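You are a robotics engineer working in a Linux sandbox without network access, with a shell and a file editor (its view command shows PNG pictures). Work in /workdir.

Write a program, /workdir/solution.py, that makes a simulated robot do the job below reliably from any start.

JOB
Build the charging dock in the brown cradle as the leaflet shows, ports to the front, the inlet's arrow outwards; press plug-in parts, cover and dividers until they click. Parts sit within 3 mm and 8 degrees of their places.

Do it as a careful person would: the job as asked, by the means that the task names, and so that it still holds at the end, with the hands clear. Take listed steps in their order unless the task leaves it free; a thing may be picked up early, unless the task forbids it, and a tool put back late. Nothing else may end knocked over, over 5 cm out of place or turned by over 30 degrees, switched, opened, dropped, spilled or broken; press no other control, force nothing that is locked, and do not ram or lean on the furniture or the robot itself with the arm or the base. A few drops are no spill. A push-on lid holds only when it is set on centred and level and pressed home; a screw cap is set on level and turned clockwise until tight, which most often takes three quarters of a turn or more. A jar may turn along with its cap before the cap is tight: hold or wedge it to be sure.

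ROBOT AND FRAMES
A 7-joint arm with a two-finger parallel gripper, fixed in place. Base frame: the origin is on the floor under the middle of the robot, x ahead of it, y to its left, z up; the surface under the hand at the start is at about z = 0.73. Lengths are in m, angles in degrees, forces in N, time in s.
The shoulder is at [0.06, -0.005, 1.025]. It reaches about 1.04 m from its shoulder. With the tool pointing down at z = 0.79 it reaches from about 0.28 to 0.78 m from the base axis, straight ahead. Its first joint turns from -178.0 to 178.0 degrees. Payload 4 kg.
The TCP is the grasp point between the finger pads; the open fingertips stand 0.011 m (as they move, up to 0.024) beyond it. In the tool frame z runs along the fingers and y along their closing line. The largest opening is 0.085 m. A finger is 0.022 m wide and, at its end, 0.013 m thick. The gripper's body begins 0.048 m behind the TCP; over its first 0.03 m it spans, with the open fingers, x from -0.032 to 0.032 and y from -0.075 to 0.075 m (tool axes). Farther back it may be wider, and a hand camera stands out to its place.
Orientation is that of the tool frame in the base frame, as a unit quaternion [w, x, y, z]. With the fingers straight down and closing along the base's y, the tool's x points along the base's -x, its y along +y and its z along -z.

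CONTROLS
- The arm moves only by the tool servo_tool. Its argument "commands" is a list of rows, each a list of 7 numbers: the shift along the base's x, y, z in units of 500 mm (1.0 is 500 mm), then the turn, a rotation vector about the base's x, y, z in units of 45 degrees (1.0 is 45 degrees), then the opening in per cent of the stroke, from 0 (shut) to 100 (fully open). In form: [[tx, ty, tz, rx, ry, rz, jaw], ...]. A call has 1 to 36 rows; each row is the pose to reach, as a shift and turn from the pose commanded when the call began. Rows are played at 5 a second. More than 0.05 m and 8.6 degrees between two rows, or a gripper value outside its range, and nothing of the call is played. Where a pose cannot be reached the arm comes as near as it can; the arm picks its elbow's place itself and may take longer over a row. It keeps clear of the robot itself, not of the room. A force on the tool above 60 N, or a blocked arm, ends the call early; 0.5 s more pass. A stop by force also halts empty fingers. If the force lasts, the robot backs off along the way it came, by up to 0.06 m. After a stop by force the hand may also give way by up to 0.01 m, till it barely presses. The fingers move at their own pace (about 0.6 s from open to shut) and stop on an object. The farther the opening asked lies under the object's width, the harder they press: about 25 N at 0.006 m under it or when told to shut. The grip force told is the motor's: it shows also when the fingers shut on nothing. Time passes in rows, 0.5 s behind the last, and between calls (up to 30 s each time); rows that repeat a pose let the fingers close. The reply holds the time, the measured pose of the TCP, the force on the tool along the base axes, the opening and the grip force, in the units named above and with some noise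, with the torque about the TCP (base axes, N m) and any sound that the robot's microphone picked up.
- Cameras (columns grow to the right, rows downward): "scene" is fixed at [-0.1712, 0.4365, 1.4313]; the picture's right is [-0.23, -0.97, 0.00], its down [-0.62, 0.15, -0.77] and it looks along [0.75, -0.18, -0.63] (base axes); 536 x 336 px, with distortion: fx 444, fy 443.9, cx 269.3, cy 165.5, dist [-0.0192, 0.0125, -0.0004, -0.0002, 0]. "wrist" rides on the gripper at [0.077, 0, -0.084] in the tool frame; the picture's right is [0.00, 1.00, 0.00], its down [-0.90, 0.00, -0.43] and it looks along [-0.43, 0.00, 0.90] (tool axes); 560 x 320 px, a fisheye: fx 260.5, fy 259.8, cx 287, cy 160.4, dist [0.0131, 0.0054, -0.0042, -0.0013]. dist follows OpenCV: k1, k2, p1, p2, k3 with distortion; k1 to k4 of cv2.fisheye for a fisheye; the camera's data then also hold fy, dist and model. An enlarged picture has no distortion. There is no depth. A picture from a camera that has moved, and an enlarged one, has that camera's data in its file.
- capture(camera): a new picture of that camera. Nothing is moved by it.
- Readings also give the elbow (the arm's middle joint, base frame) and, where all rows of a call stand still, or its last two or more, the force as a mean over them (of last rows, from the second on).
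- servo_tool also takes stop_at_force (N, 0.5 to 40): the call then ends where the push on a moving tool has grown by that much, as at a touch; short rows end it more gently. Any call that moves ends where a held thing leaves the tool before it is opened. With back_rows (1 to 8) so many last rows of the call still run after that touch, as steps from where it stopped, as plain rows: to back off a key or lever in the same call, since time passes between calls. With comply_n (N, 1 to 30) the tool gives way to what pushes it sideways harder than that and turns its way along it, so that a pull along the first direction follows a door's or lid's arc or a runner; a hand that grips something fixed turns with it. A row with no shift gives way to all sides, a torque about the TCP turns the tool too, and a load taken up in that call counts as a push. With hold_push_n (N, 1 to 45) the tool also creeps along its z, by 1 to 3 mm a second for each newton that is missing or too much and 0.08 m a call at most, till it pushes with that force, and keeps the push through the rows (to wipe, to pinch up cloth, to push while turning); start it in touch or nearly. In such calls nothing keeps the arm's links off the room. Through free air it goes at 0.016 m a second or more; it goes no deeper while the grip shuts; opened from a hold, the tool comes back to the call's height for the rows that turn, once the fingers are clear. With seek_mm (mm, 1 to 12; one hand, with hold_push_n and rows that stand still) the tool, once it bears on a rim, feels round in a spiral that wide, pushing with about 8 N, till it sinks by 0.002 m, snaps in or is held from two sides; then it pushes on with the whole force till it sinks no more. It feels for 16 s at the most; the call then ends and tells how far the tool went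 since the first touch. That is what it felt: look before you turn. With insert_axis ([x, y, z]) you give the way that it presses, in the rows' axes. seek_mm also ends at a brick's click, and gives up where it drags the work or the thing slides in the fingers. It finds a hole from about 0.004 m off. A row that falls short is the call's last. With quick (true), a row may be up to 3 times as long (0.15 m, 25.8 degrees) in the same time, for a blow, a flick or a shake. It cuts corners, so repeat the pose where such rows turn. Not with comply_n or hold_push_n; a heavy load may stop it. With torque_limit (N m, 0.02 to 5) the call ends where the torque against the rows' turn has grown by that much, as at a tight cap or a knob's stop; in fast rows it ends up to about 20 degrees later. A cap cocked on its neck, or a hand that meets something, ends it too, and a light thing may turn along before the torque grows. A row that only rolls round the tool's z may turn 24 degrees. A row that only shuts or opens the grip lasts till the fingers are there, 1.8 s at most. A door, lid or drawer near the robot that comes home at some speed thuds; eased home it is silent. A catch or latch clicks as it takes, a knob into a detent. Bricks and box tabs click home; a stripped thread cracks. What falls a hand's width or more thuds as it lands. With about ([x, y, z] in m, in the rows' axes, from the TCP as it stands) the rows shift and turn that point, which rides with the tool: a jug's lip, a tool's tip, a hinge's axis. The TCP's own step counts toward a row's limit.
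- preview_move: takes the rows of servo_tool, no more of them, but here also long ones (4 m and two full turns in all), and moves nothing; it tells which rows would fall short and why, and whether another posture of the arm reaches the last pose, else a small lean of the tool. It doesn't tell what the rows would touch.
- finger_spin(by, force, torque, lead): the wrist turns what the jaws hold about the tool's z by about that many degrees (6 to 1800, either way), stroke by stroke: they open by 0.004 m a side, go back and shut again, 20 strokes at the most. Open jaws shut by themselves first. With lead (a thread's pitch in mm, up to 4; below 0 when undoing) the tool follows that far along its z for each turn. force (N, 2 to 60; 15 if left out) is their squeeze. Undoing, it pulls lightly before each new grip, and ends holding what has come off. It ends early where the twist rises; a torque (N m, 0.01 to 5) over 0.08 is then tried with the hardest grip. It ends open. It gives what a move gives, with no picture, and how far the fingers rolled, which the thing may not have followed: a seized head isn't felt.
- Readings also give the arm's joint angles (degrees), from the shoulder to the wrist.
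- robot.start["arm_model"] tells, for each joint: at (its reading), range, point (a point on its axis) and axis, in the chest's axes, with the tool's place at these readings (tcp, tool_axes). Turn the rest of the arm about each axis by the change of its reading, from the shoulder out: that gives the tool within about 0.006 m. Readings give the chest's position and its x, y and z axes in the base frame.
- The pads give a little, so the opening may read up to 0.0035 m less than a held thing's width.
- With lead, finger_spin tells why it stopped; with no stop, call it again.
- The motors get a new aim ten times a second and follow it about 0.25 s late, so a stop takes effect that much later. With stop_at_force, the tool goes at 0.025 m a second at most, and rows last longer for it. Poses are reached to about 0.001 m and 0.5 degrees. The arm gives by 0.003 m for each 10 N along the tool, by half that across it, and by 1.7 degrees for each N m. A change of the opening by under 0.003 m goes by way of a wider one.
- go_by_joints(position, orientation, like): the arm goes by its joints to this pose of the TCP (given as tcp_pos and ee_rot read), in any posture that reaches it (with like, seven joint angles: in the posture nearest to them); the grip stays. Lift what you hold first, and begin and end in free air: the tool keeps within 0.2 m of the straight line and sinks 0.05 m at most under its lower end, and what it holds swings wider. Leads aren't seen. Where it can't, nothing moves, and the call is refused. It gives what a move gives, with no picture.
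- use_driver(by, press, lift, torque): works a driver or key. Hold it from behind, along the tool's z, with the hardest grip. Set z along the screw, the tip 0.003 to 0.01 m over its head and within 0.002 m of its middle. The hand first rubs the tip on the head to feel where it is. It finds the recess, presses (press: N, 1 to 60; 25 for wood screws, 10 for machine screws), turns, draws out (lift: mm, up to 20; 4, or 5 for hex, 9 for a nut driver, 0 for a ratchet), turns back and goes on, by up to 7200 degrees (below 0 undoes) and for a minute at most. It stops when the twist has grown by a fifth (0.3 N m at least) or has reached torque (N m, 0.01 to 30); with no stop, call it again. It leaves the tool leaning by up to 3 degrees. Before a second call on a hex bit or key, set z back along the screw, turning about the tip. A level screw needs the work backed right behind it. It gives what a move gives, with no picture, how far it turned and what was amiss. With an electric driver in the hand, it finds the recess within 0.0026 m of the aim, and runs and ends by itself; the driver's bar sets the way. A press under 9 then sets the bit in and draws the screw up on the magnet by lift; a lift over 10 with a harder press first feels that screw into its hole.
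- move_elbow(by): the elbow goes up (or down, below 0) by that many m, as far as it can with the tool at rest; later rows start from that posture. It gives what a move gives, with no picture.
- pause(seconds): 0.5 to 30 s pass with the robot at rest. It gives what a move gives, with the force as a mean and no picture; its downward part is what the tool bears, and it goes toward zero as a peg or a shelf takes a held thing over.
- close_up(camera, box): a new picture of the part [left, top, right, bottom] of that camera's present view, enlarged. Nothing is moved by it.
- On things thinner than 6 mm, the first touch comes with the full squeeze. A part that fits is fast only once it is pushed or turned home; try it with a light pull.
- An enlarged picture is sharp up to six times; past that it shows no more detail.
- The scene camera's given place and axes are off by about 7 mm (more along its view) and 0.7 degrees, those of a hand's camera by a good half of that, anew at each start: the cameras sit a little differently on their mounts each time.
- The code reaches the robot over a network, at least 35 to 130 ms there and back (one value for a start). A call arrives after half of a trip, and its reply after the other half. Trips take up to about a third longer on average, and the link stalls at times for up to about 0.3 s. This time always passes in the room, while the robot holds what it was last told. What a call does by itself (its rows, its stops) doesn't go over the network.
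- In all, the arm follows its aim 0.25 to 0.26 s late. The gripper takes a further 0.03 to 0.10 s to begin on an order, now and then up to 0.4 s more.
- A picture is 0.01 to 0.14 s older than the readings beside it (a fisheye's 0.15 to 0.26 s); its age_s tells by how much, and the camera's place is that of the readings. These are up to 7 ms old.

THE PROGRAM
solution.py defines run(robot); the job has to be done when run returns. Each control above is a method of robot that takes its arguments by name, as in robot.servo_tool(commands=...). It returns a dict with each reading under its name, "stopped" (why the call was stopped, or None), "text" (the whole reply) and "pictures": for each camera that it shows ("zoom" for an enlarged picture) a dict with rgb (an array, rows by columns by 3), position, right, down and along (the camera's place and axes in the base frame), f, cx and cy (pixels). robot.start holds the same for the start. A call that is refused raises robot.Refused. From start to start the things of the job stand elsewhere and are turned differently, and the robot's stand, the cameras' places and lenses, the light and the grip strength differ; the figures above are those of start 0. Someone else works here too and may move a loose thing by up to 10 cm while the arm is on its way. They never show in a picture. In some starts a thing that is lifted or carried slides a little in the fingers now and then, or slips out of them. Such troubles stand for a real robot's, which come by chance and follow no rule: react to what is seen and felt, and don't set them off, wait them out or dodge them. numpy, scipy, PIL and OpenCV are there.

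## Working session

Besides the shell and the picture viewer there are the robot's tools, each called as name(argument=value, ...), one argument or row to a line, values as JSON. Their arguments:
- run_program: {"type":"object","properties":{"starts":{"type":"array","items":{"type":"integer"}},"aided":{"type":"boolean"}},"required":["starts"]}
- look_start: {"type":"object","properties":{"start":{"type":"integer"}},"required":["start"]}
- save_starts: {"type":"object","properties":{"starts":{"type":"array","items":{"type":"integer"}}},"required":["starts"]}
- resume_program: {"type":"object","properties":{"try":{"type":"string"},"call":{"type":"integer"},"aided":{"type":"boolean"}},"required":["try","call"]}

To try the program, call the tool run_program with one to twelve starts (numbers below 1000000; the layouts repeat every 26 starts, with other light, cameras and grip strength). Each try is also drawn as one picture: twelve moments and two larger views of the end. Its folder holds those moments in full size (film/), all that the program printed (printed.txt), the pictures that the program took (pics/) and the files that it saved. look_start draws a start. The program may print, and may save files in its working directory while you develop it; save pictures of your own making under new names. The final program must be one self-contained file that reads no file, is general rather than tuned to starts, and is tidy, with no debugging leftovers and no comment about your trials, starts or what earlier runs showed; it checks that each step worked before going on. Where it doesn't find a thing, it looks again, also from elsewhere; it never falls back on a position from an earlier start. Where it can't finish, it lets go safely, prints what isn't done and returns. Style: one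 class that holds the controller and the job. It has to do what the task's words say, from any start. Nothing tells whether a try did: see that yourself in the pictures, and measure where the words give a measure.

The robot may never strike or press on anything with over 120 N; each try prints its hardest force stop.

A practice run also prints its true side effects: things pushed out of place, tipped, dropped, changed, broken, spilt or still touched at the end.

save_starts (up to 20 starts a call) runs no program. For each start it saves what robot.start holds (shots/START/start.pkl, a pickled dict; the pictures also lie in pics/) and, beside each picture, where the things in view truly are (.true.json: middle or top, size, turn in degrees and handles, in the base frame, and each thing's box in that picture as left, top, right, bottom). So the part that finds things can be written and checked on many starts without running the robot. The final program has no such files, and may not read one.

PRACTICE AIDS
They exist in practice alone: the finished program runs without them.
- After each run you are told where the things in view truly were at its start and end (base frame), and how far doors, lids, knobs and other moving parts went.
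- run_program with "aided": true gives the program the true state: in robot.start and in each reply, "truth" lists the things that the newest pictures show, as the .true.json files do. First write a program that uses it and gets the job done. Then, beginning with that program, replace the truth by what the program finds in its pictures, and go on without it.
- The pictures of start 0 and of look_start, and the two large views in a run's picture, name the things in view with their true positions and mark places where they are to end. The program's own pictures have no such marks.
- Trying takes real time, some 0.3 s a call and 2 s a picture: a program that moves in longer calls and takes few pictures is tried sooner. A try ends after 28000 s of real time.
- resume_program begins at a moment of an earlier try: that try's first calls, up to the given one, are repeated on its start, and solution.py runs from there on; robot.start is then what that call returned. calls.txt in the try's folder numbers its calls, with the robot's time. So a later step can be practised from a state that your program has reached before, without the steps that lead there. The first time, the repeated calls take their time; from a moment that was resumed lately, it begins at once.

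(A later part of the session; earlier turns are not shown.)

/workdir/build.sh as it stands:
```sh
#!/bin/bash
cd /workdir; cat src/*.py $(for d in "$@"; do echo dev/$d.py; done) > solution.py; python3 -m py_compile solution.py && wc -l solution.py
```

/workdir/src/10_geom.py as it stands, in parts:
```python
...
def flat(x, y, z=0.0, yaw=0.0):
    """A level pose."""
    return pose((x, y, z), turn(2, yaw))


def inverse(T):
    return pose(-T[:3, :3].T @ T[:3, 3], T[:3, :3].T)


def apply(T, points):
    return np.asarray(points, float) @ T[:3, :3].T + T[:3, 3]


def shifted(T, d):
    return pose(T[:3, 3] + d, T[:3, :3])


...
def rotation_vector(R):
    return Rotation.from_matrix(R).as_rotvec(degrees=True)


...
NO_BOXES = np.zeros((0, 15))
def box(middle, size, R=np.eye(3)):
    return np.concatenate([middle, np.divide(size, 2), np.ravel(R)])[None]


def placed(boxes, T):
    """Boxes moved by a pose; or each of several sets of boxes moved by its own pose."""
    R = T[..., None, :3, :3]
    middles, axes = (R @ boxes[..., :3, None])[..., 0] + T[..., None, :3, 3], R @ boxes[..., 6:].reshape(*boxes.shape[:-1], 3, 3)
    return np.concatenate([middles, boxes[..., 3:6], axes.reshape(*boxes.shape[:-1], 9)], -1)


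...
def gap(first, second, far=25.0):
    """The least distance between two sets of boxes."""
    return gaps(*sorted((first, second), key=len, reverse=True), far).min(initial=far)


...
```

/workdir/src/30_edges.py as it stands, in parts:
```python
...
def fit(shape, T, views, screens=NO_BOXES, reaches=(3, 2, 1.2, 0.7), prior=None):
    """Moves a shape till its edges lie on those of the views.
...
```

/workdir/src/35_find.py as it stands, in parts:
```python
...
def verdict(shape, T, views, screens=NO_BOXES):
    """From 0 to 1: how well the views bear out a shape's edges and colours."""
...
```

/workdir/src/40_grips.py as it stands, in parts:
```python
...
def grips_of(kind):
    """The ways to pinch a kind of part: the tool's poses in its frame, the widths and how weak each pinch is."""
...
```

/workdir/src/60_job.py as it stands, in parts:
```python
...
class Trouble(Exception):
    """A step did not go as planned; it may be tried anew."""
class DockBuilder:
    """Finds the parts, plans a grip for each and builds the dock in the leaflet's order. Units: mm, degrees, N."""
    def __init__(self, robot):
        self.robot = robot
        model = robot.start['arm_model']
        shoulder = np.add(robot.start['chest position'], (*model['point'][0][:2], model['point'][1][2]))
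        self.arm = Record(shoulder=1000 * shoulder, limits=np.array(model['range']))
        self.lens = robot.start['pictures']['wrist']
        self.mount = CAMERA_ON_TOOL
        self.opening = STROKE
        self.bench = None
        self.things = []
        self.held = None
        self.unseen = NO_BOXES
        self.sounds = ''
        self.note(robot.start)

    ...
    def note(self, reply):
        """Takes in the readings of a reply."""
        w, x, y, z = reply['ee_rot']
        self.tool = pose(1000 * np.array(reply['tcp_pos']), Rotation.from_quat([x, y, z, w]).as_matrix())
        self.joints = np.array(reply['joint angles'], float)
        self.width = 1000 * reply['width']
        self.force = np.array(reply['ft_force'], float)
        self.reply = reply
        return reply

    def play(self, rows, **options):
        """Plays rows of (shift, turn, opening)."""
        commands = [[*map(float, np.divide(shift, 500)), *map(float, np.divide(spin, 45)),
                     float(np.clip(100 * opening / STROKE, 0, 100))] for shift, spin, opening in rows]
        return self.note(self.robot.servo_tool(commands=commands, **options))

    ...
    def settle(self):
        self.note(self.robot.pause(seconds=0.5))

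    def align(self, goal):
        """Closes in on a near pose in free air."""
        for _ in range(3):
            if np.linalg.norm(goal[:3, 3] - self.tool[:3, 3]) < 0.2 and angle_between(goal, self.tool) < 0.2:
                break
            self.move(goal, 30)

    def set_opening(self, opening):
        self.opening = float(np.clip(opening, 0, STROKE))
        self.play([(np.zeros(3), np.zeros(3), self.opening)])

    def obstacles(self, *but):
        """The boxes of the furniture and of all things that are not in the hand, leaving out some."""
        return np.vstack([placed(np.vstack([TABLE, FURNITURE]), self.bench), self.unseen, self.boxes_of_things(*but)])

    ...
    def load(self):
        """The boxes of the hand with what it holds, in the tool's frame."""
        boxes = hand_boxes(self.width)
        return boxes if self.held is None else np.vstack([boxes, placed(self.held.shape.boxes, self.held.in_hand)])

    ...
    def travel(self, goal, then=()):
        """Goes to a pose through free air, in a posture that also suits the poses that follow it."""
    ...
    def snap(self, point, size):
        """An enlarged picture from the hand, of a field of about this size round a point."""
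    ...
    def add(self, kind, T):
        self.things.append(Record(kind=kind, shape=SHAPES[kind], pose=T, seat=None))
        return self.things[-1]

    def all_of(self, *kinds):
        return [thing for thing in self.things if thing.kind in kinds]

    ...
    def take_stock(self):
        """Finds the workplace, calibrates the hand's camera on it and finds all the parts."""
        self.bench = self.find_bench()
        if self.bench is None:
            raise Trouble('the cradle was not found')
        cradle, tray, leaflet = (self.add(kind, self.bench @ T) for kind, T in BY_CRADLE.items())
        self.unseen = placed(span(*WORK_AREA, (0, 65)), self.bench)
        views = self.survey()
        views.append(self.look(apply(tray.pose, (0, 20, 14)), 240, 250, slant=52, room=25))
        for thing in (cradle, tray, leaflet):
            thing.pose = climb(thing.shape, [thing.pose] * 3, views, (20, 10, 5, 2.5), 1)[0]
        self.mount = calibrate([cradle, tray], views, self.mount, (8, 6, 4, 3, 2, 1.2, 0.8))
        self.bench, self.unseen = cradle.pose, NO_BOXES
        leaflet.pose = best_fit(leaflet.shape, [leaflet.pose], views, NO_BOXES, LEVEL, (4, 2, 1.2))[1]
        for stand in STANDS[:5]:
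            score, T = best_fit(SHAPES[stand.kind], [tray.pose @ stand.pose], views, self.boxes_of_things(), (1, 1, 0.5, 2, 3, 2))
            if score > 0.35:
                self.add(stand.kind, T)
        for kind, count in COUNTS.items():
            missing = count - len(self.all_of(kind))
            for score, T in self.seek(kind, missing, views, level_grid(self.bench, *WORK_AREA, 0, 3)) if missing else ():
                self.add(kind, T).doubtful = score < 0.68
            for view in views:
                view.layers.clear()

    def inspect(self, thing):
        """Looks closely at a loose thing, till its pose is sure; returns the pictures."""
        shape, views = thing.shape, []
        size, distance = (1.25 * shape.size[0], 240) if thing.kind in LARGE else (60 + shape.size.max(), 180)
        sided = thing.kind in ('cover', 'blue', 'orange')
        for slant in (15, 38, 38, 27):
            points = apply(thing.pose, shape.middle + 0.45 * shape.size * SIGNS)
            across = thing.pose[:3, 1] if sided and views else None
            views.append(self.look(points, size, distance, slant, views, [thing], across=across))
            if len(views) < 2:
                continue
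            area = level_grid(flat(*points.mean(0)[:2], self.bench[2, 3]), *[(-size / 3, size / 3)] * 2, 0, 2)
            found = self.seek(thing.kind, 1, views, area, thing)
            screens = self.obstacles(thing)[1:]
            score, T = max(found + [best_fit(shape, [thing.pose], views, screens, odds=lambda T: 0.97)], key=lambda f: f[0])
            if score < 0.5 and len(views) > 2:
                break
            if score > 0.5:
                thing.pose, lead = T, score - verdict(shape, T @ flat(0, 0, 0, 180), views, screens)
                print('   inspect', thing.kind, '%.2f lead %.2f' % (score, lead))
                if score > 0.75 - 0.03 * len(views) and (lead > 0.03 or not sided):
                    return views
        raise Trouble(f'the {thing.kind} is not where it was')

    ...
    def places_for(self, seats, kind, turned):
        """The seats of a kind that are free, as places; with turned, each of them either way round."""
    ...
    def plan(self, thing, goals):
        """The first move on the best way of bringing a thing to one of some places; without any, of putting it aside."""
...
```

View /workdir/start0/pics/000_scene.png

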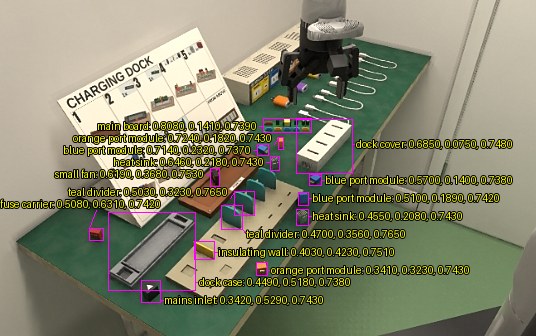

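```bash
cd /workdir; ls runs runs/011* pics tmp | head -120; cat runs/011*/calls.txt | head -8; python3 -c "
import json
for x in json.load(open('shots/0/pics/000_scene.true.json'))['things']: print({k:v for k,v in x.items() if k not in('box',)})
print(json.load(open('shots/0/pics/000_scene.true.json')).keys())
"
```

```text
pics:

runs:
002_start1
003_start0
004_start0
005_start0
007_start0
008_start0
009_start0
009_start1
009_start18
010_start10
010_start11
010_start12
010_start14
010_start16
010_start19
010_start2
010_start3
010_start4
010_start7
011_start1
011_start11
011_start16
011_start5

runs/011_start1:
calls.txt
film
film.png
log.pkl
pics
printed.txt
solution.py

runs/011_start11:
calls.txt
film
film.png
log.pkl
pics
printed.txt
solution.py

runs/011_start16:
calls.txt
film
film.png
log.pkl
pics
printed.txt
solution.py

runs/011_start5:
calls.txt
film
film.png
log.pkl
pics
printed.txt
solution.py

tmp:
a.png
b.png
c.png
calib.pkl
close0.pkl
close12.pkl
mount.pkl
o1.txt
o2.txt
things0.pkl
things1.pkl
things10.pkl
things11.pkl
things12.pkl
things14.pkl
things16.pkl
things18.pkl
things19.pkl
things2.pkl
things3.pkl
things4.pkl
things7.pkl
1 0.1 s close_up
2 3.6 s go_by_joints
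3 4.7 s pause
4 4.8 s close_up
5 7.4 s go_by_joints
6 8.4 s pause
7 8.5 s close_up
8 13.2 s go_by_joints
{'name': 'dock case', 'centre': [0.449, 0.518, 0.738], 'size': [0.188, 0.058, 0.017], 'yaw': -45.0, 'tilt': 0, 'foot_top_z': [0.73, 0.747]}
{'name': 'main board', 'centre': [0.808, 0.141, 0.739], 'size': [0.13, 0.046, 0.018], 'yaw': -104.0, 'tilt': 0, 'foot_top_z': [0.73, 0.748]}
{'name': 'mains inlet', 'centre': [0.342, 0.529, 0.743], 'size': [0.019, 0.024, 0.026], 'yaw': -143.0, 'tilt': 0, 'foot_top_z': [0.73, 0.756]}
{'name': 'insulating wall', 'centre': [0.403, 0.423, 0.751], 'size': [0.003, 0.046, 0.033], 'yaw': -45.0, 'tilt': 0, 'foot_top_z': [0.735, 0.768]}
{'name': 'small fan', 'centre': [0.619, 0.368, 0.753], 'size': [0.01, 0.03, 0.03], 'yaw': -80.0, 'tilt': 0, 'foot_top_z': [0.738, 0.768]}
{'name': 'fuse carrier', 'centre': [0.508, 0.631, 0.742], 'size': [0.022, 0.011, 0.025], 'yaw': -118.0, 'tilt': 0, 'foot_top_z': [0.73, 0.755]}
{'name': 'heat sink', 'centre': [0.646, 0.218, 0.743], 'size': [0.018, 0.014, 0.027], 'yaw': -82.0, 'tilt': 0, 'foot_top_z': [0.73, 0.757]}
{'name': 'heat sink', 'centre': [0.455, 0.208, 0.743], 'size': [0.018, 0.014, 0.027], 'yaw': -66.0, 'tilt': 0, 'foot_top_z': [0.73, 0.757]}
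{'name': 'blue port module', 'centre': [0.51, 0.189, 0.742], 'size': [0.018, 0.016, 0.026], 'yaw': 91.0, 'tilt': 23, 'foot_top_z': [0.727, 0.758]}
{'name': 'orange port module', 'centre': [0.341, 0.323, 0.743], 'size': [0.018, 0.016, 0.026], 'yaw': -94.0, 'tilt': 1, 'foot_top_z': [0.73, 0.756]}
{'name': 'blue port module', 'centre': [0.57, 0.14, 0.738], 'size': [0.018, 0.016, 0.026], 'yaw': 34.0, 'tilt': 90, 'foot_top_z': [0.73, 0.746]}
{'name': 'blue port module', 'centre': [0.714, 0.232, 0.737], 'size': [0.018, 0.016, 0.026], 'yaw': 140.0, 'tilt': 78, 'foot_top_z': [0.727, 0.748]}
{'name': 'orange port module', 'centre': [0.724, 0.182, 0.743], 'size': [0.018, 0.016, 0.026], 'yaw': -11.0, 'tilt': 1, 'foot_top_z': [0.73, 0.756]}
{'name': 'dock cover', 'centre': [0.685, 0.075, 0.748], 'size': [0.188, 0.058, 0.036], 'yaw': 133.0, 'tilt': 0, 'foot_top_z': [0.73, 0.766]}
{'name': 'teal divider', 'centre': [0.47, 0.356, 0.765], 'size': [0.005, 0.046, 0.054], 'yaw': -45.0, 'tilt': 0, 'foot_top_z': [0.738, 0.792]}
{'name': 'teal divider', 'centre': [0.503, 0.323, 0.765], 'size': [0.005, 0.046, 0.054], 'yaw': -45.0, 'tilt': 0, 'foot_top_z': [0.738, 0.792]}
dict_keys(['time_s', 'things'])
```

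```bash
cd /workdir; python3 - <<'E'
import re
s=open('src/60_job.py').read()
s=s.replace("""                print('   inspect', thing.kind, '%.2f lead %.2f' % (score, lead))
""","""                trace('inspect', thing.kind, '%.2f lead %.2f' % (score, lead))
""")
s=s.replace("""                self.add(kind, T).doubtful = score < 0.68
""","""                self.add(kind, T)
""")
s=s.replace("""        self.sounds = ''
""","""        self.clicks = 0
""")
s=s.replace("""        self.reply = reply
""","""        self.clicks += 'click' in reply.get('text', '')
        self.reply = reply
""")
open('src/60_job.py','w').write(s)
E
cat > src/70_handle.py <<'E'

    # ------------------------------------------------------------ handling

    def feel(self, goal, force, speed=15):
        """Goes straight towards a pose till the tool meets this force; returns whether it got there."""
        return self.move(goal, speed, stop_at_force=force)

    def rise(self, height, speed=60):
        return self.move(shifted(self.tool, (0, 0, height)), speed)

    def pick(self, thing, move, views):
        """Grips a thing as planned and lifts it."""
        shape, grips, screens = thing.shape, grips_of(thing.kind), self.obstacles(thing)[1:]
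        width, grip = grips.widths[move.grip], inverse(thing.pose) @ move.start.pose @ grips.tools[move.grip]
        back = flat(0, 0, -28)
        self.set_opening(width + 2 * move.start.margins[move.grip])
        self.travel(shifted(thing.pose @ grip @ back, (0, 0, 20)), [thing.pose @ grip])
        self.settle()
        view = self.snap(apply(thing.pose, shape.middle), 60 + shape.size.max())
        T = fit(shape, thing.pose, views + [view], screens, (1.2, 0.7))
        trace('hover', thing.kind, 'verdict %.2f' % verdict(shape, T, [view], screens), 'change', differ(thing.pose, T))
        if verdict(shape, T, [view], screens) < 0.35:
            raise Trouble(f'the {thing.kind} is not where it was')
        thing.pose = T
        self.move(T @ grip @ back, 50)
        self.align(T @ grip @ back)
        if not self.feel(T @ grip, 6, 20):
            self.move(T @ grip @ back, 50)
            raise Trouble(f'the fingers met something at the {thing.kind}')
        self.align(T @ grip)
        self.set_opening(0)
        self.settle()
        trace('gripped', thing.kind, 'width %.1f for %.1f' % (self.width, width), 'off', differ(T @ grip, self.tool))
        if not -4 < self.width - width < 1.5:
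            self.set_opening(width + 2 * move.start.margins[move.grip])
            self.move(T @ grip @ back, 50)
            raise Trouble(f'the fingers did not close well on the {thing.kind}')
        off = (inverse(self.tool) @ T @ grip)[:3, 3] * (1, 0, 1)
        self.held, thing.in_hand, thing.width = thing, shifted(inverse(grips.tools[move.grip]), off), width
        self.rise(16, 25)
        self.rise(30)

    def check_hold(self, view):
        """Brings the held thing's pose in the hand up to date."""
        thing = self.held
        if self.width < thing.width - 4:
            raise Trouble(f'the {thing.kind} has slipped out')
        T = view.tool @ thing.in_hand
        U = fit(thing.shape, T, [view], NO_BOXES, (2, 1.2, 0.7), (T, view.tool[:3, :3], (0.5, 0.2, 0.5, 0.5, 2, 0.5)))
        trace('hold', thing.kind, '%.2f -> %.2f' % (verdict(thing.shape, T, [view]), verdict(thing.shape, U, [view])),
              differ(T, U, view.tool, thing.shape.middle), 'view', view.number)
        view.items = [(thing.kind, T), (thing.kind, U)]

    def refit(self, host, view):
        """Brings a level thing's pose up to date."""
        screens = np.vstack([self.obstacles(host)[1:], placed(self.load(), self.tool)])
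        T = fit(host.shape, host.pose, [view], screens, (2, 1.2, 0.7), (host.pose, np.eye(3), (1, 1, 0.02, 0.01, 0.01, 0.5)))
        trace('refit', host.kind, differ(host.pose, T), '%.2f' % verdict(host.shape, T, [view], screens))
        host.pose = T
        view.items.append((host.kind, T))

    def put(self, thing, move):
        """Sets the held thing down at its planned place, presses it home if it clicks there, and lets go."""
        place, seat = move.place, move.place.seat
        depth = seat.depth if seat else 0
        goal = place.pose @ inverse(thing.in_hand)
        self.travel(shifted(goal, (0, 0, depth + 30)), [goal])
        self.settle()
        view = self.snap(apply(self.tool @ thing.in_hand, thing.shape.middle) - (0, 0, 15), 130)
        self.check_hold(view)
        if seat:
            self.refit(place.host, view)
            place.pose = place.host.pose @ place.local
        goal = place.pose @ inverse(thing.in_hand)
        self.goal = goal
        self.move(shifted(goal, (0, 0, depth + 3)), 40)
        self.align(shifted(goal, (0, 0, depth + 3)))
        clicks = self.clicks
        self.feel(shifted(goal, (0, 0, -4)), 4, 8)
        if seat and self.tool[2, 3] - goal[2, 3] > depth - 2:
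            self.play([(np.zeros(3), np.zeros(3), 0)] * 3, hold_push_n=8, seek_mm=3, insert_axis=[0, 0, -1])
            self.feel(shifted(self.tool, (0, 0, goal[2, 3] - 4 - self.tool[2, 3])), 4, 8)
        for force in (10, 18, 28) if seat and seat.clicks else ():
            if self.clicks == clicks:
                self.feel(shifted(self.tool, (0, 0, goal[2, 3] - 3 - 0.35 * force - self.tool[2, 3])), force, 6)
        self.settle()
        thing.pose = self.tool @ thing.in_hand
        trace('put', thing.kind, differ(place.pose, thing.pose), 'clicks', self.clicks - clicks)
        self.set_opening(thing.width + 2 * place.margins[move.grip])
        self.held, self.goal = None, None
        self.move(self.tool @ flat(0, 0, -28), 40)
        self.rise(20)
        self.settle()
        view = self.snap(apply(thing.pose, thing.shape.middle), 60 + thing.shape.size.max())
        screens = self.obstacles(thing)[1:]
        T = fit(thing.shape, place.pose, [view], screens, (2, 1.2, 0.7), (place.pose, np.eye(3), (1, 1, 0.3, 1, 1, 2)))
        trace('after', thing.kind, differ(place.pose, T), '%.2f' % verdict(thing.shape, T, [view], screens), 'view', view.number)
        view.items = [(thing.kind, T)]
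        thing.pose = place.pose

    def bring(self, thing, goals):
        """Brings a thing to one of some places, by way of others if need be; without any, puts it aside."""
        for _ in range(5):
            views = self.inspect(thing)
            move = self.plan(thing, goals())
            if move is None:
                raise Trouble(f'there is no way to grip the {thing.kind}')
            trace('plan', thing.kind, move.place.seat and move.place.seat.host, 'cost %.1f' % move.cost, 'grip', differ(np.eye(4), grips_of(thing.kind).tools[move.grip]))
            self.pick(thing, move, views)
            self.put(thing, move)
            if not goals() or move.place.seat is goals()[0].seat:
                return
        raise Trouble('too many moves')

    def fit_part(self, step):
        if step.kind == 'case':
            for thing in self.things[3:]:
                if thing.kind != 'case' and gap(placed(thing.shape.boxes, thing.pose), placed(box((0, 0, 20), (200, 70, 30)), self.bench)) < 0:
                    self.bring(thing, lambda: [])
        thing = [t for t in self.all_of(step.kind) if not t.seat][0]
        self.bring(thing, lambda: self.places_for([step], step.kind, step.kind in EITHER_WAY))
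        thing.seat = step
E
cat > dev/log.py <<'E'


import pickle, time, re as _re, traceback as _tb
np.set_printoptions(suppress=True, linewidth=200, precision=2)
_LOG, _VIEWS, _T0 = [], [], time.time()
_TRACE = open('trace.txt', 'w')
_B = []
def trace(*a):
    print('%6.0f' % (_B[0].reply['t'] if _B else 0), *a, file=_TRACE, flush=True)
def differ(A, B, frame=None, at=(0, 0, 0)):
    R = (A if frame is None else frame)[:3, :3]
    d = R.T @ (apply(B, at) - apply(A, at)); r = R.T @ rotation_vector(B[:3, :3] @ A[:3, :3].T)
    return '(%.1f %.1f %.1f | %.1f %.1f %.1f)' % (*d, *r)
_snap = DockBuilder.snap
_make_view = make_view
def make_view(rgb, *a, **k):
    v = _make_view(rgb, *a, **k); v.rgb = rgb; v.hand = a[5] if len(a) > 5 else NO_BOXES
    return v
def _flush():
    if _VIEWS: _LOG[-1]['items'] = getattr(_VIEWS.pop(), 'items', None)
def _snap2(self, point, size):
    _flush()
    v = _snap(self, point, size)
    _LOG.append(dict(png=cv2.imencode('.png', v.rgb)[1], tool=v.tool, mount=self.mount, f=v.f, middle=v.middle, distance=v.distance, hand=v.hand,
                     width=self.width, point=point, size=size, joints=self.joints, t=self.reply['t'], truth=_WRAP.truth,
                     things=[(t.kind, t.pose, bool(t.seat)) for t in self.things], held=self.held and (self.held.kind, self.held.in_hand)))
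    v.number = len(_LOG) - 1; _VIEWS.append(v)
    return v
DockBuilder.snap = _snap2
def _save(**k):
    _flush()
    pickle.dump(dict(views=_LOG, **k), open('log.pkl', 'wb'))
class _Wrap:
    """Counts calls and writes those in contact to the trace."""
    def __init__(s, robot): s.r = robot; s.start = robot.start; s.Refused = robot.Refused; s.n = 0; s.truth = None; s.texts = open('texts.txt', 'w')
    def __getattr__(s, name):
        def call(**k):
            s.n += 1
            r = getattr(s.r, name)(**k)
            s.truth = r.get('truth', s.truth)
            print('#%d' % s.n, name, {a: (len(b), np.round(np.multiply(b[-1], (500, 500, 500, 45, 45, 45, .85)), 1).tolist()) if a == 'commands' else b for a, b in k.items() if a not in ('position', 'orientation', 'like', 'box')}, '\n', r.get('text'), file=s.texts, flush=True)
            goal = getattr(_B[0], 'goal', None) if _B else None
            if 'tcp_pos' in r and name != 'close_up' and (goal is not None and (len(k) > 1 or name == 'pause') or r.get('stopped') or 'sound' in r.get('text', '')):
                d = goal is not None and (1000 * np.array(r['tcp_pos']) - goal[:3, 3]).round(1)
                trace('  #%d' % s.n, name, {a: b for a, b in k.items() if a in ('stop_at_force', 'hold_push_n', 'seek_mm')}, 'at', d, 'F', np.array(r['ft_force']), 'w %.1f' % (1000 * r['width']), (r.get('stopped') or '')[:60], _re.findall('sound.*', r['text']) or '')
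            return r
        return call
def _begin(robot):
    global _WRAP
    _WRAP = _Wrap(robot); b = DockBuilder(_WRAP); _B.append(b); return b
def _state(b):
    return pickle.dumps({k: v for k, v in dict(vars(b), things=[dict(vars(t), shape=None, seat=t.seat and STEPS.index(t.seat)) for t in b.things]).items() if k not in ('robot', 'reply', 'lens')})
E
cat > dev/first.py <<'E'


def run(robot):
    b = _begin(robot)
    try:
        b.take_stock()
        trace('stock', {k: len(b.all_of(k)) for k in COUNTS}, 'real %.0f' % (time.time() - _T0))
        for step in STEPS[:8]:
            trace('=== step', step.kind, 'call', _WRAP.n, 'real %.0f' % (time.time() - _T0))
            b.fit_part(step)
    except Exception:
        trace(_tb.format_exc()); print(_tb.format_exc()[-300:])
    _save()
E
./build.sh log first
```

```text
1475 solution.py
```

run_program(
  starts=[0,5,3],
  aided=true,
)

```text
start 0: the program ran to its end; ended at 758 s after 445 calls; force stops 0; side effects: none; picture: runs/012_start0/film.png
truly, at the start (base frame, m): dock case middle [0.449, 0.518, 0.738], turned -45.0 degrees; main board middle [0.808, 0.141, 0.739], turned -104.0 degrees; mains inlet middle [0.342, 0.529, 0.743], turned -143.0 degrees; insulating wall middle [0.403, 0.423, 0.751], turned -45.0 degrees; small fan middle [0.619, 0.368, 0.753], turned -80.0 degrees; fuse carrier middle [0.508, 0.631, 0.742], turned -118.0 degrees; heat sink middle [0.646, 0.218, 0.743], turned -82.0 degrees; heat sink middle [0.455, 0.208, 0.743], turned -66.0 degrees; blue port module middle [0.51, 0.189, 0.742], turned 91.0 degrees; orange port module middle [0.341, 0.323, 0.743], turned -94.0 degrees; blue port module middle [0.57, 0.14, 0.738], turned 34.0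 degrees; blue port module middle [0.714, 0.232, 0.737], turned 140.0 degrees; orange port module middle [0.724, 0.182, 0.743], turned -11.0 degrees; dock cover middle [0.685, 0.075, 0.748], turned 133.0 degrees; teal divider middle [0.47, 0.356, 0.765], turned -45.0 degrees; teal divider middle [0.503, 0.323, 0.765], turned -45.0 degrees
truly, at the end (base frame, m): dock case middle [0.619, 0.351, 0.746], turned -45.0 degrees; main board middle [0.623, 0.348, 0.754], turned -45.0 degrees; mains inlet middle [0.563, 0.407, 0.755], turned -45.0 degrees; insulating wall middle [0.573, 0.397, 0.758], turned -45.0 degrees; small fan middle [0.678, 0.292, 0.757], turned -45.0 degrees; fuse carrier middle [0.596, 0.393, 0.761], turned 135.0 degrees; heat sink middle [0.613, 0.375, 0.761], turned 135.0 degrees; heat sink middle [0.65, 0.339, 0.761], turned 135.0 degrees; blue port module middle [0.51, 0.188, 0.742], turned 93.0 degrees; orange port module middle [0.341, 0.323, 0.743], turned -94.0 degrees; blue port module middle [0.57, 0.14, 0.738], turned 34.0 degrees; blue port module middle [0.714, 0.232, 0.737], turned 140.0 degrees; orange port module middle [0.724, 0.182, 0.743], turned -11.0 degrees; dock cover middle [0.685, 0.075, 0.748], turned 133.0 degrees; teal divider middle [0.47, 0.356, 0.765], turned -45.0 degrees; teal divider middle [0.503, 0.323, 0.765], turned -45.0 degrees

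start 5: the program ran to its end; ended at 119 s after 52 calls; force stops 0; side effects: none; picture: runs/012_start5/film.png
truly, at the start (base frame, m): dock case middle [0.31, 0.588, 0.738], turned -43.0 degrees; main board middle [0.609, 0.209, 0.739], turned -54.0 degrees; mains inlet middle [0.291, 0.531, 0.743], turned -135.0 degrees; insulating wall middle [0.262, 0.494, 0.751], turned -45.0 degrees; small fan middle [0.507, 0.247, 0.745], turned 111.0 degrees; fuse carrier middle [0.163, 0.426, 0.742], turned -69.0 degrees; heat sink middle [0.207, 0.383, 0.743], turned -131.0 degrees; heat sink middle [0.338, 0.641, 0.743], turned 35.0 degrees; blue port module middle [0.409, 0.464, 0.746], turned -177.0 degrees; orange port module middle [0.249, 0.355, 0.743], turned 20.0 degrees; blue port module middle [0.309, 0.301, 0.738], turned 98.0 degrees; blue port module middle [0.361, 0.261, 0.738], turned 78.0 degrees; orange port module middle [0.622, 0.316, 0.743], turned 125.0 degrees; dock cover middle [0.474, 0.163, 0.748], turned 130.0 degrees; teal divider middle [0.328, 0.427, 0.765], turned -45.0 degrees; teal divider middle [0.361, 0.394, 0.765], turned -45.0 degrees
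truly, at the end (base frame, m): dock case middle [0.31, 0.588, 0.738], turned -43.0 degrees; main board middle [0.609, 0.209, 0.739], turned -54.0 degrees; mains inlet middle [0.291, 0.531, 0.743], turned -135.0 degrees; insulating wall middle [0.262, 0.494, 0.751], turned -45.0 degrees; small fan middle [0.507, 0.247, 0.745], turned 111.0 degrees; fuse carrier middle [0.163, 0.426, 0.742], turned -69.0 degrees; heat sink middle [0.207, 0.383, 0.743], turned -131.0 degrees; heat sink middle [0.338, 0.641, 0.743], turned 35.0 degrees; blue port module middle [0.409, 0.464, 0.746], turned -177.0 degrees; orange port module middle [0.249, 0.355, 0.743], turned 20.0 degrees; blue port module middle [0.309, 0.301, 0.738], turned 98.0 degrees; blue port module middle [0.361, 0.261, 0.738], turned 78.0 degrees; orange port module middle [0.622, 0.316, 0.743], turned 125.0 degrees; dock cover middle [0.474, 0.163, 0.748], turned 130.0 degrees; teal divider middle [0.328, 0.427, 0.765], turned -45.0 degrees; teal divider middle [0.361, 0.394, 0.765], turned -45.0 degrees
a: [])
    ~~~~~~~~~~^^^^^^^^^^^^^^^^^^^
  File "solution.py", line 1397, in bring
    self.pick(thing, move, views)
    ~~~~~~~~~^^^^^^^^^^^^^^^^^^^^
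  File "solution.py", line 1311, in pick
    raise Trouble(f'the {thing.kind} is not where it was')
<run_path>.Trouble: the blue is not where it was

start 3: the program ran to its end; ended at 211 s after 120 calls; force stops 0; side effects: none; picture: runs/012_start3/film.png
truly, at the start (base frame, m): dock case middle [0.438, 0.464, 0.738], turned -42.0 degrees; main board middle [0.782, 0.071, 0.739], turned -84.0 degrees; mains inlet middle [0.307, 0.433, 0.743], turned 124.0 degrees; insulating wall middle [0.403, 0.352, 0.751], turned -45.0 degrees; small fan middle [0.572, 0.563, 0.745], turned 121.0 degrees; fuse carrier middle [0.586, 0.334, 0.75], turned -68.0 degrees; heat sink middle [0.397, 0.192, 0.743], turned 63.0 degrees; heat sink middle [0.252, 0.346, 0.743], turned 92.0 degrees; blue port module middle [0.475, 0.135, 0.737], turned 96.0 degrees; orange port module middle [0.347, 0.253, 0.743], turned 125.0 degrees; blue port module middle [0.352, 0.467, 0.738], turned 112.0 degrees; blue port module middle [0.416, 0.397, 0.738], turned 43.0 degrees; orange port module middle [0.554, 0.095, 0.739], turned 17.0 degrees; dock cover middle [0.675, -0.004, 0.748], turned 142.0 degrees; teal divider middle [0.47, 0.286, 0.765], turned -45.0 degrees; teal divider middle [0.503, 0.252, 0.765], turned -45.0 degrees
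truly, at the end (base frame, m): dock case middle [0.619, 0.279, 0.746], turned -45.0 degrees; main board middle [0.782, 0.071, 0.739], turned -84.0 degrees; mains inlet middle [0.307, 0.433, 0.743], turned 124.0 degrees; insulating wall middle [0.403, 0.352, 0.751], turned -45.0 degrees; small fan middle [0.572, 0.563, 0.745], turned 121.0 degrees; fuse carrier middle [0.327, 0.347, 0.75], turned -45.0 degrees; heat sink middle [0.397, 0.192, 0.743], turned 63.0 degrees; heat sink middle [0.252, 0.346, 0.743], turned 92.0 degrees; blue port module middle [0.475, 0.135, 0.737], turned 96.0 degrees; orange port module middle [0.347, 0.253, 0.743], turned 125.0 degrees; blue port module middle [0.352, 0.467, 0.738], turned 112.0 degrees; blue port module middle [0.416, 0.397, 0.738], turned 43.0 degrees; orange port module middle [0.554, 0.095, 0.739], turned 17.0 degrees; dock cover middle [0.675, -0.004, 0.748], turned 142.0 degrees; teal divider middle [0.47, 0.286, 0.765], turned -45.0 degrees; teal divider middle [0.503, 0.252, 0.765], turned -45.0 degrees
ted(thing.pose @ grip @ back, (0, 0, 20)), [thing.pose @ grip])
    ~~~~~~~~~~~^^^^^^^^^^^^^^^^^^^^^^^^^^^^^^^^^^^^^^^^^^^^^^^^^^^^^^^^^^^^^^^^^^^^
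  File "solution.py", line 1074, in travel
    raise Trouble('there is no clear way for the arm')
<run_path>.Trouble: there is no clear way for the arm
```

```bash
cd /workdir; cat runs/012_start0/trace.txt | cut -c1-200
```

```text
    59 stock {'cover': 1, 'case': 1, 'board': 1, 'blue': 3, 'orange': 2, 'fuse': 1, 'inlet': 1, 'fan': 1, 'sink': 2, 'wall': 1, 'divider': 4} real 205
    59 === step case call 41 real 205
    98 inspect fan 0.71 lead 0.01
    98 plan fan None cost 6.3 grip (0.0 0.0 39.2 | 127.3 127.3 -0.0)
   120 hover fan verdict 0.79 change (0.4 0.0 0.4 | 0.2 -1.3 -0.1)
   132 gripped fan width 10.6 for 10.0 off (0.6 1.0 -0.6 | -0.0 -0.2 0.0)
   141 hold fan 0.83 -> 0.83 (-0.1 -0.0 0.2 | 0.0 -0.1 -0.0) view 16
   146   #73 servo_tool {'stop_at_force': 4} at [0.3 0.3 0.5] F [ 0.5  0.  -0.2] w 10.6 stopped in row 5: the force on the tool changed by as much a 
   147   #74 pause {} at [0.2 0.2 0.5] F [ 0.3 -0.2  0.2] w 10.6  
   148 put fan (0.2 0.2 0.5 | 0.1 0.1 -0.0) clicks 0
   153 after fan (0.2 -0.6 0.0 | -0.3 0.2 -0.1) 0.76 view 17
   162 inspect case 0.87 lead 0.11
   162 plan case cradle cost 2.6 grip (-0.0 0.0 33.4 | 0.0 180.0 0.0)
   168 hover case verdict 0.78 change (0.0 -0.2 -0.0 | -0.6 -0.0 -0.0)
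   181 gripped case width 53.6 for 53.4 off (0.6 -0.2 0.6 | -0.0 0.1 0.2)
   188 hold case 0.76 -> 0.76 (-0.1 0.0 0.0 | -0.2 -0.1 -0.0) view 21
   188 refit cradle (0.0 0.0 0.0 | 0.0 0.0 0.0) 0.00
   193   #109 servo_tool {'stop_at_force': 4} at [ 0.2  0.2 -0.3] F [-1.   0.   0.1] w 53.6 stopped in row 11: the force on the tool changed by as much  
   196   #110 pause {} at [ 0.3  0.3 -0.3] F [-0.6 -0.6  0.4] w 53.6  
   197 put case (-0.0 0.5 -0.3 | 0.0 0.0 -0.0) clicks 0
   202 after case (-0.2 0.1 -0.2 | 0.2 0.1 -0.0) 0.82 view 22
   202 === step board call 115 real 363
   211 inspect board 0.93 lead 0.84
   211 plan board case cost 9.0 grip (0.0 2.6 37.4 | -119.3 -119.3 -15.7)
   225 hover board verdict 0.87 change (-0.0 -0.0 0.1 | 0.2 0.0 -0.0)
   237 gripped board width 23.9 for 23.7 off (1.0 -0.2 -1.3 | -0.0 0.4 0.2)
   245 hold board 0.82 -> 0.85 (0.3 0.0 -0.2 | -0.1 -1.0 0.0) view 26
   245 refit case (0.0 0.0 0.0 | 0.0 0.0 0.0) 0.00
   250   #146 servo_tool {'stop_at_force': 4} at [ 0.5 -0.2  4.3] F [-0.2 -0.8  0.5] w 23.9 stopped in row 11: the force on the tool changed by as much  
   253   #147 pause {} at [ 0.4 -0.1  4.3] F [0.  0.1 0.8] w 23.9  
   254 put board (0.3 0.2 4.3 | -0.0 0.1 0.1) clicks 0
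   259 after board (0.2 -0.5 0.4 | -1.1 1.9 -0.6) 0.77 view 27
   259 === step fan call 152 real 427
   266 inspect fan 0.86 lead 0.01
   266 plan fan case cost 1.6 grip (0.0 0.0 44.4 | 127.3 127.3 -0.0)
   279 hover fan verdict 0.75 change (-0.6 0.4 0.6 | 1.1 0.3 1.6)
   291 gripped fan width 10.3 for 10.0 off (0.0 -0.1 1.0 | 0.3 -0.5 -0.2)
   300 hold fan 0.29 -> 0.25 (-0.4 0.1 -0.1 | -0.1 1.0 0.2) view 31
   300 refit case (0.0 0.0 0.0 | 0.0 0.0 0.0) 0.00
   305   #183 servo_tool {'stop_at_force': 4} at [1.  0.7 1.1] F [ 0.1 -0.7  0.4] w 10.3 stopped in row 14: the force on the tool changed by as much  
   308   #184 servo_tool {'stop_at_force': 10} at [1.  0.6 1.1] F [-0.3 -0.2  1.2] w 10.3 stopped in row 8: the force on the tool changed by as much a 
   310   #185 servo_tool {'stop_at_force': 18} at [1.1 0.5 0.8] F [-4.1 -2.5 14.5] w 10.3  
   313   #186 servo_tool {'stop_at_force': 28} at [1.3 0.1 0.2] F [-11.1  -7.1  32. ] w 10.3  
   316   #187 pause {} at [1.4 0.1 0.2] F [-11.   -7.6  30.8] w 10.3  
   317 put fan (1.2 1.4 0.2 | 0.5 -0.3 -0.2) clicks 0
   323 after fan (0.0 0.2 -0.0 | 0.6 0.7 -1.7) 0.55 view 32
   323 === step wall call 192 real 505
   334 inspect wall 0.92 lead -0.03
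   334 plan wall case cost 1.4 grip (0.0 0.0 44.3 | 127.3 127.3 -0.0)
   346 hover wall verdict 0.90 change (0.1 0.0 -0.1 | -0.0 -0.0 -0.1)
   358 gripped wall width 2.5 for 3.0 off (-0.4 0.1 -0.4 | -0.0 -0.1 -0.1)
   364 hold wall 0.79 -> 0.83 (-0.4 0.1 -0.2 | 0.1 0.9 0.2) view 36
   364 refit case (0.0 0.0 0.0 | 0.0 0.0 0.0) 0.00
   369   #224 servo_tool {'stop_at_force': 4} at [-0.1 -1.2  0.1] F [-0.4  0.1  1. ] w 2.5 stopped in row 15: the force on the tool changed by as much  
   373   #225 servo_tool {'stop_at_force': 10} at [ 0.6 -0.5  0.2] F [-0.1 -0.8  0.3] w 2.5 stopped in row 7: the force on the tool changed by as much a 
   375   #226 servo_tool {'stop_at_force': 18} at [ 0.7 -0.3  0. ] F [-3.5 -2.7 14.3] w 2.5  
   377   #227 servo_tool {'stop_at_force': 28} at [ 1.6  0.9 -2.2] F [-7.5 -5.7 27.1] w 2.5  
   380   #228 pause {} at [ 1.6  0.9 -2.3] F [-6.3 -4.5 27. ] w 2.5  
   381 put wall (0.5 2.5 -2.3 | 1.0 -0.0 -0.1) clicks 0
   387 after wall (0.5 -1.0 -0.0 | 0.0 0.1 0.2) 0.86 view 37
   387 === step inlet call 233 real 585
   396 inspect inlet 0.83 lead 0.09
   396 plan inlet case cost 2.1 grip (-3.0 0.0 43.3 | 0.0 180.0 0.0)
   409 hover inlet verdict 0.76 change (-0.2 0.3 0.1 | 1.1 0.7 0.1)
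   421 gripped inlet width 24.0 for 24.0 off (0.2 0.7 -0.9 | 0.3 -0.1 -0.0)
   433 hold inlet 0.50 -> 0.47 (0.2 0.4 -0.1 | 0.2 -2.1 0.2) view 41
   433 refit case (0.0 0.0 0.0 | 0.0 0.0 0.0) 0.00
   437   #264 servo_tool {'stop_at_force': 4} at [ 0.6  0.7 14.6] F [-0.2  0.1  0.7] w 24.0 stopped in row 6: the force on the tool changed by as much a 
   439   #265 servo_tool {'hold_push_n': 8, 'seek_mm': 3} at [-2.2  0.6  2.1] F [ 1.  -0.6  0.8] w 24.0 stopped in row 3: it sank and bears again, or is held from t 
   444   #266 servo_tool {'stop_at_force': 4} at [-2.1  0.6  2.1] F [ 0.  -0.8  1.2] w 24.0 stopped in row 4: the force on the tool changed by as much a 
   445   #267 servo_tool {'stop_at_force': 10} at [-1.9  0.9  2.1] F [ 0.8 -0.2  0.3] w 24.0 stopped in row 9: the force on the tool changed by as much a 
   447   #268 servo_tool {'stop_at_force': 18} at [-1.4  1.6  1.5] F [-3.9 -3.6 17.1] w 24.0  
   450   #269 servo_tool {'stop_at_force': 28} at [-0.6  2.2 -1.8] F [-7.6 -6.8 31.2] w 24.0  
   453   #270 pause {} at [-0.6  2.2 -1.8] F [-7.  -7.2 31.4] w 24.0  
   454 put inlet (-1.1 1.2 -1.7 | 0.0 -1.2 -0.2) clicks 0
   460 after inlet (0.0 0.5 -0.1 | -0.1 -0.1 0.8) 0.66 view 42
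   460 === step sink call 275 real 686
   469 inspect sink 0.91 lead -0.00
   469 plan sink board cost 1.9 grip (3.0 0.0 42.2 | 0.0 180.0 0.0)
   481 hover sink verdict 0.89 change (-0.1 0.0 0.2 | 0.4 0.2 0.1)
   493 gripped sink width 13.9 for 14.0 off (-1.0 0.1 -0.6 | 0.4 0.2 0.0)
   507 hold sink 0.43 -> 0.43 (0.1 0.0 -0.3 | -0.0 -0.1 0.0) view 46
   507 refit board (0.0 0.0 0.0 | 0.0 0.0 0.0) 0.00
   512   #308 servo_tool {'stop_at_force': 4} at [0.2 0.3 5.5] F [0.2 0.8 0.7] w 13.9 stopped in row 9: the force on the tool changed by as much a 
   514   #309 servo_tool {'stop_at_force': 10} at [0.4 0.3 5.5] F [-0.3  0.5  1.2] w 13.9 stopped in row 9: the force on the tool changed by as much a 
   517   #310 servo_tool {'stop_at_force': 18} at [1.  0.5 5.5] F [-0.8 -0.9  2.8] w 13.9 stopped in row 14: the force on the tool changed by as much  
   520   #311 servo_tool {'stop_at_force': 28} at [1.5 0.9 4.6] F [-4.9 -4.7 23.2] w 13.9  
   524   #312 pause {} at [1.5 0.9 4.6] F [-5.2 -4.7 24.4] w 13.9  
   525 put sink (-0.6 -2.1 4.6 | -0.5 0.3 0.1) clicks 0
   530 after sink (0.3 -1.6 0.3 | 0.2 -2.3 -0.2) 0.69 view 47
   530 === step sink call 317 real 775
   543 inspect sink 0.87 lead -0.00
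   543 plan sink board cost 1.9 grip (-0.0 0.0 43.9 | 0.0 180.0 0.0)
   556 hover sink verdict 0.90 change (-0.0 -0.2 0.6 | -0.8 0.6 0.5)
   568 gripped sink width 14.0 for 14.0 off (-1.0 0.2 -1.0 | -0.1 -0.0 0.0)
   584 hold sink 0.26 -> 0.29 (0.1 -0.3 -0.3 | 0.3 0.7 -0.3) view 51
   584 refit board (0.0 0.0 0.0 | 0.0 0.0 0.0) 0.00
   588   #350 servo_tool {'stop_at_force': 4} at [0.4 0.5 5.8] F [-0.5 -0.3  1.8] w 14.0 stopped in row 10: the force on the tool changed by as much  
   591   #351 servo_tool {'stop_at_force': 10} at [0.9 0.1 5.2] F [-1.  -0.4  0.8] w 14.0 stopped in row 9: the force on the tool changed by as much a 
   594   #352 servo_tool {'stop_at_force': 18} at [1.5 0.6 5.3] F [0.1 0.2 0. ] w 14.0 stopped in row 13: the force on the tool changed by as much  
   597   #353 servo_tool {'stop_at_force': 28} at [1.8 0.7 3.3] F [-6.5 -4.  21.8] w 14.0  
   601   #354 pause {} at [1.8 0.7 3.3] F [-6.8 -3.3 22.1] w 14.0  
   602 put sink (-0.8 -2.0 3.3 | -0.3 0.1 0.3) clicks 0
   607 after sink (0.0 -1.1 0.3 | 0.4 -2.0 1.5) 0.56 view 52
   607 === step fuse call 359 real 874
   623 inspect fuse 0.88 lead 0.00
   623 plan fuse tray cost 13.8 grip (-16.8 0.0 42.2 | 0.0 135.0 0.0)
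   641 hover fuse verdict 0.88 change (0.1 -0.1 -0.3 | 0.3 0.0 -1.0)
   653 gripped fuse width 11.0 for 11.0 off (-1.0 0.4 0.1 | -0.0 0.3 -0.1)
   667 hold fuse 0.72 -> 0.76 (-0.0 0.1 0.1 | -0.0 -0.7 0.1) view 56
   667 refit tray (0.0 0.0 0.0 | 0.0 0.0 0.0) 0.00
   672   #395 servo_tool {'stop_at_force': 4} at [-0.5 -0.2  0.2] F [0.  0.3 0.4] w 10.9 stopped in row 10: the force on the tool changed by as much  
   674   #396 pause {} at [ 0.3 -0.4  0.3] F [-0.3  0.4 -0.9] w 10.9  
   675 put fuse (0.3 0.1 0.2 | 0.3 0.3 0.1) clicks 0
   680 after fuse (1.1 0.3 -0.0 | -0.2 0.2 0.1) 0.90 view 57
   692 inspect fuse 0.79 lead 0.00
   692 plan fuse board cost 1.6 grip (-0.0 0.0 41.2 | 180.0 0.0 0.0)
   710 hover fuse verdict 0.81 change (-0.1 0.0 0.1 | 0.4 0.3 0.1)
   721 gripped fuse width 11.1 for 11.0 off (-0.1 0.4 0.3 | -0.0 -0.2 0.1)
   729 hold fuse 0.55 -> 0.71 (-0.3 -0.1 0.1 | 0.0 1.6 -0.1) view 61
   729 refit board (0.0 0.0 0.0 | 0.0 0.0 0.0) 0.00
   734   #434 servo_tool {'stop_at_force': 4} at [-0.8  0.6  7.9] F [-0.5  0.1  0.8] w 11.1 stopped in row 5: the force on the tool changed by as much a 
   735   #435 servo_tool {'hold_push_n': 8, 'seek_mm': 3} at [-0.2  2.3  4.2] F [ 0.4 -0.1  1.4] w 10.6 stopped in row 3: it sank and bears again, or is held from t 
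   741   #436 servo_tool {'stop_at_force': 4} at [-0.2  2.3  4.2] F [-0.7 -1.1  0.4] w 10.6 stopped in row 3: the force on the tool changed by as much a 
   742   #437 servo_tool {'stop_at_force': 10} at [-0.1  2.3  4. ] F [ 0.  -0.6  0.2] w 10.6 stopped in row 9: the force on the tool changed by as much a 
   744   #438 servo_tool {'stop_at_force': 18} at [0.1 2.6 3.8] F [-1.5 -0.9  1.2] w 10.6 stopped in row 13: the force on the tool changed by as much  
   748   #439 servo_tool {'stop_at_force': 28} at [0.4 2.8 3.2] F [-8.5 -5.5 22.4] w 11.3  
   751   #440 pause {} at [0.5 2.7 3.2] F [-8.  -5.3 22.4] w 11.3  
   752 put fuse (-1.2 2.1 3.2 | -0.2 -0.4 -0.0) clicks 0
   758 after fuse (1.2 1.1 -0.0 | -0.9 0.3 -2.6) 0.47 view 62
```

```bash
cd /workdir; head -20 runs/012_start5/trace.txt | cut -c1-200; head -30 runs/012_start3/trace.txt | cut -c1-200; grep -i -m3 -B1 -A12 "click" runs/012_start0/texts.txt | cut -c1-400 | head -50
```

```text
    59 stock {'cover': 1, 'case': 1, 'board': 1, 'blue': 3, 'orange': 2, 'fuse': 1, 'inlet': 1, 'fan': 1, 'sink': 2, 'wall': 1, 'divider': 4} real 207
    59 === step case call 40 real 207
    98 inspect blue 0.81 lead 0.14
    98 plan blue tray cost 13.5 grip (0.0 24.5 29.8 | 80.2 -80.2 61.5)
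   119 hover blue verdict 0.18 change (0.0 -0.1 0.0 | -0.0 -0.1 0.0)
   119 Traceback (most recent call last):
  File "solution.py", line 1472, in run
    b.fit_part(step)
    ~~~~~~~~~~^^^^^^
  File "solution.py", line 1407, in fit_part
    self.bring(thing, lambda: [])
    ~~~~~~~~~~^^^^^^^^^^^^^^^^^^^
  File "solution.py", line 1397, in bring
    self.pick(thing, move, views)
    ~~~~~~~~~^^^^^^^^^^^^^^^^^^^^
  File "solution.py", line 1311, in pick
    raise Trouble(f'the {thing.kind} is not where it was')
<run_path>.Trouble: the blue is not where it was

    60 stock {'cover': 1, 'case': 1, 'board': 1, 'blue': 3, 'orange': 2, 'fuse': 1, 'inlet': 1, 'fan': 1, 'sink': 2, 'wall': 1, 'divider': 4} real 198
    60 === step case call 40 real 198
    98 inspect fuse 0.91 lead 0.00
    98 plan fuse tray cost 6.3 grip (-0.0 0.0 37.7 | 0.0 180.0 0.0)
   108 hover fuse verdict 0.89 change (0.3 0.1 -0.0 | 0.2 -1.1 -0.9)
   120 gripped fuse width 11.2 for 11.0 off (0.1 0.2 -0.5 | 0.4 -0.1 -0.3)
   128 hold fuse 0.55 -> 0.61 (-0.1 0.0 0.1 | -0.0 2.9 0.0) view 16
   128 refit tray (0.0 0.0 0.0 | 0.0 0.0 0.0) 0.00
   133   #71 servo_tool {'stop_at_force': 4} at [-0.6  0.1  0.5] F [-1.5  0.2  0.2] w 10.7 stopped in row 9: the force on the tool changed by as much a 
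   135   #72 pause {} at [-0.5  0.2  0.5] F [-0.4  0.9 -0.5] w 10.7  
   136 put fuse (-0.4 -0.2 0.5 | 0.0 -0.1 -0.1) clicks 0
   141 after fuse (-0.1 0.0 -0.1 | 0.3 0.9 0.3) 0.87 view 17
   150 inspect case 0.92 lead 0.14
   150 plan case cradle cost 2.6 grip (-0.0 0.0 33.4 | 0.0 180.0 0.0)
   158 hover case verdict 0.76 change (0.0 -0.1 -0.0 | -0.0 -0.0 -0.0)
   170 gripped case width 53.2 for 53.4 off (-0.8 -0.1 -0.3 | -0.2 0.4 -0.0)
   176 hold case 0.74 -> 0.74 (-0.2 0.0 0.2 | -0.2 -0.4 0.0) view 21
   176 refit cradle (0.0 0.0 0.0 | 0.0 0.0 0.0) 0.00
   181   #107 servo_tool {'stop_at_force': 4} at [ 0.2 -0.3 -0.6] F [ 1.4  0.5 -0.1] w 53.2 stopped in row 11: the force on the tool changed by as much  
   184   #108 pause {} at [ 0.3 -0.1 -0.6] F [ 0.  -0.5 -1.3] w 53.2  
   185 put case (0.3 0.2 -0.6 | 0.3 -0.0 -0.2) clicks 0
   190 after case (0.2 -0.1 -0.4 | 0.0 -0.0 -0.2) 0.83 view 22
   190 === step board call 113 real 340
   206 inspect board 0.89 lead 0.86
   206 plan board case cost 8.4 grip (0.0 -3.0 36.2 | 127.3 127.3 -0.0)
   211 Traceback (most recent call last):
  File "solution.py", line 1472, in run
    b.fit_part(step)
    ~~~~~~~~~~^^^^^^
  File "solution.py", line 1409, in fit_part
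```

```bash
cd /workdir; for n in 183 185 186 187 265 311; do grep -A14 "^#$n " runs/012_start0/texts.txt | awk 'NR==1||!/^#/{print} NR>1&&/^#/{exit}' | grep -v -e "joint angles" -e elbow -e chest -e "ee_rot" | cut -c1-420; done; grep -c -i -e click -e sound -e heard -e microphone runs/012_start0/texts.txt; cat runs/012_start0/printed.txt | tail -5
```

```text
#183 servo_tool {'commands': (15, [-0.9, 0.1, -21.6, -0.4, -0.0, 0.2, 0.0]), 'stop_at_force': 4} 
 t: 308.1
tcp_pos: [0.6789, 0.2916, 0.7855]
ft_force: [0.1, -0.7, 0.4]
moment: [-0.03, 0.01, -0.04]
width: 0.0103
gripper_force: 24.3
joints allow a turn about the tool's z of: [210.0, -170.0]
stopped in row 14: the force on the tool changed by as much as was asked; the commanded pose now lies on the row's line, as far along as the tool got
#185 servo_tool {'commands': (10, [0.0, 0.0, -10.4, 0.0, 0.0, 0.0, 0.0]), 'stop_at_force': 18} 
 t: 312.8
tcp_pos: [0.679, 0.2914, 0.7852]
ft_force: [-4.1, -2.5, 14.5]
moment: [0.06, 0.04, 0.04]
width: 0.0103
gripper_force: 24.1
joints allow a turn about the tool's z of: [210.0, -170.0]
#186 servo_tool {'commands': (13, [0.0, 0.0, -13.6, 0.0, 0.0, 0.0, 0.0]), 'stop_at_force': 28} 
 t: 316.0
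tcp_pos: [0.6792, 0.291, 0.7846]
ft_force: [-11.1, -7.1, 32.0]
moment: [-0.14, 0.22, 0.05]
width: 0.0103
gripper_force: 24.8
joints allow a turn about the tool's z of: [210.0, -170.0]
#187 pause {'seconds': 0.5} 
 t: 317.1
tcp_pos: [0.6793, 0.291, 0.7846]
ft_force: [-11.0, -7.6, 30.8]
mean force: [-10.96, -7.64, 31.37]
moment: [-0.13, 0.23, 0.08]
width: 0.0103
gripper_force: 24.8
#265 servo_tool {'commands': (3, [0.0, 0.0, 0.0, 0.0, 0.0, 0.0, 0.0]), 'hold_push_n': 8, 'seek_mm': 3, 'insert_axis': [0, 0, -1]} 
 t: 443.8
tcp_pos: [0.5584, 0.4089, 0.7872]
ft_force: [1.0, -0.6, 0.8]
mean force: [-0.35, -0.43, 5.58]
moment: [-0.04, 0.02, 0.01]
width: 0.024
gripper_force: 25.1
joints allow a turn about the tool's z of: [300.0, -100.0]
the tool went since the first touch: [-0.0033, -0.0005, -0.0127]
#311 servo_tool {'commands': (17, [0.0, 0.0, -18.3, 0.0, 0.0, 0.0, 0.0]), 'stop_at_force': 28} 
 t: 524.0
tcp_pos: [0.6117, 0.3772, 0.79]
ft_force: [-4.9, -4.7, 23.2]
moment: [-0.17, 0.15, -0.07]
width: 0.0139
gripper_force: 24.9
joints allow a turn about the tool's z of: [110.0, -280.0]
3
```

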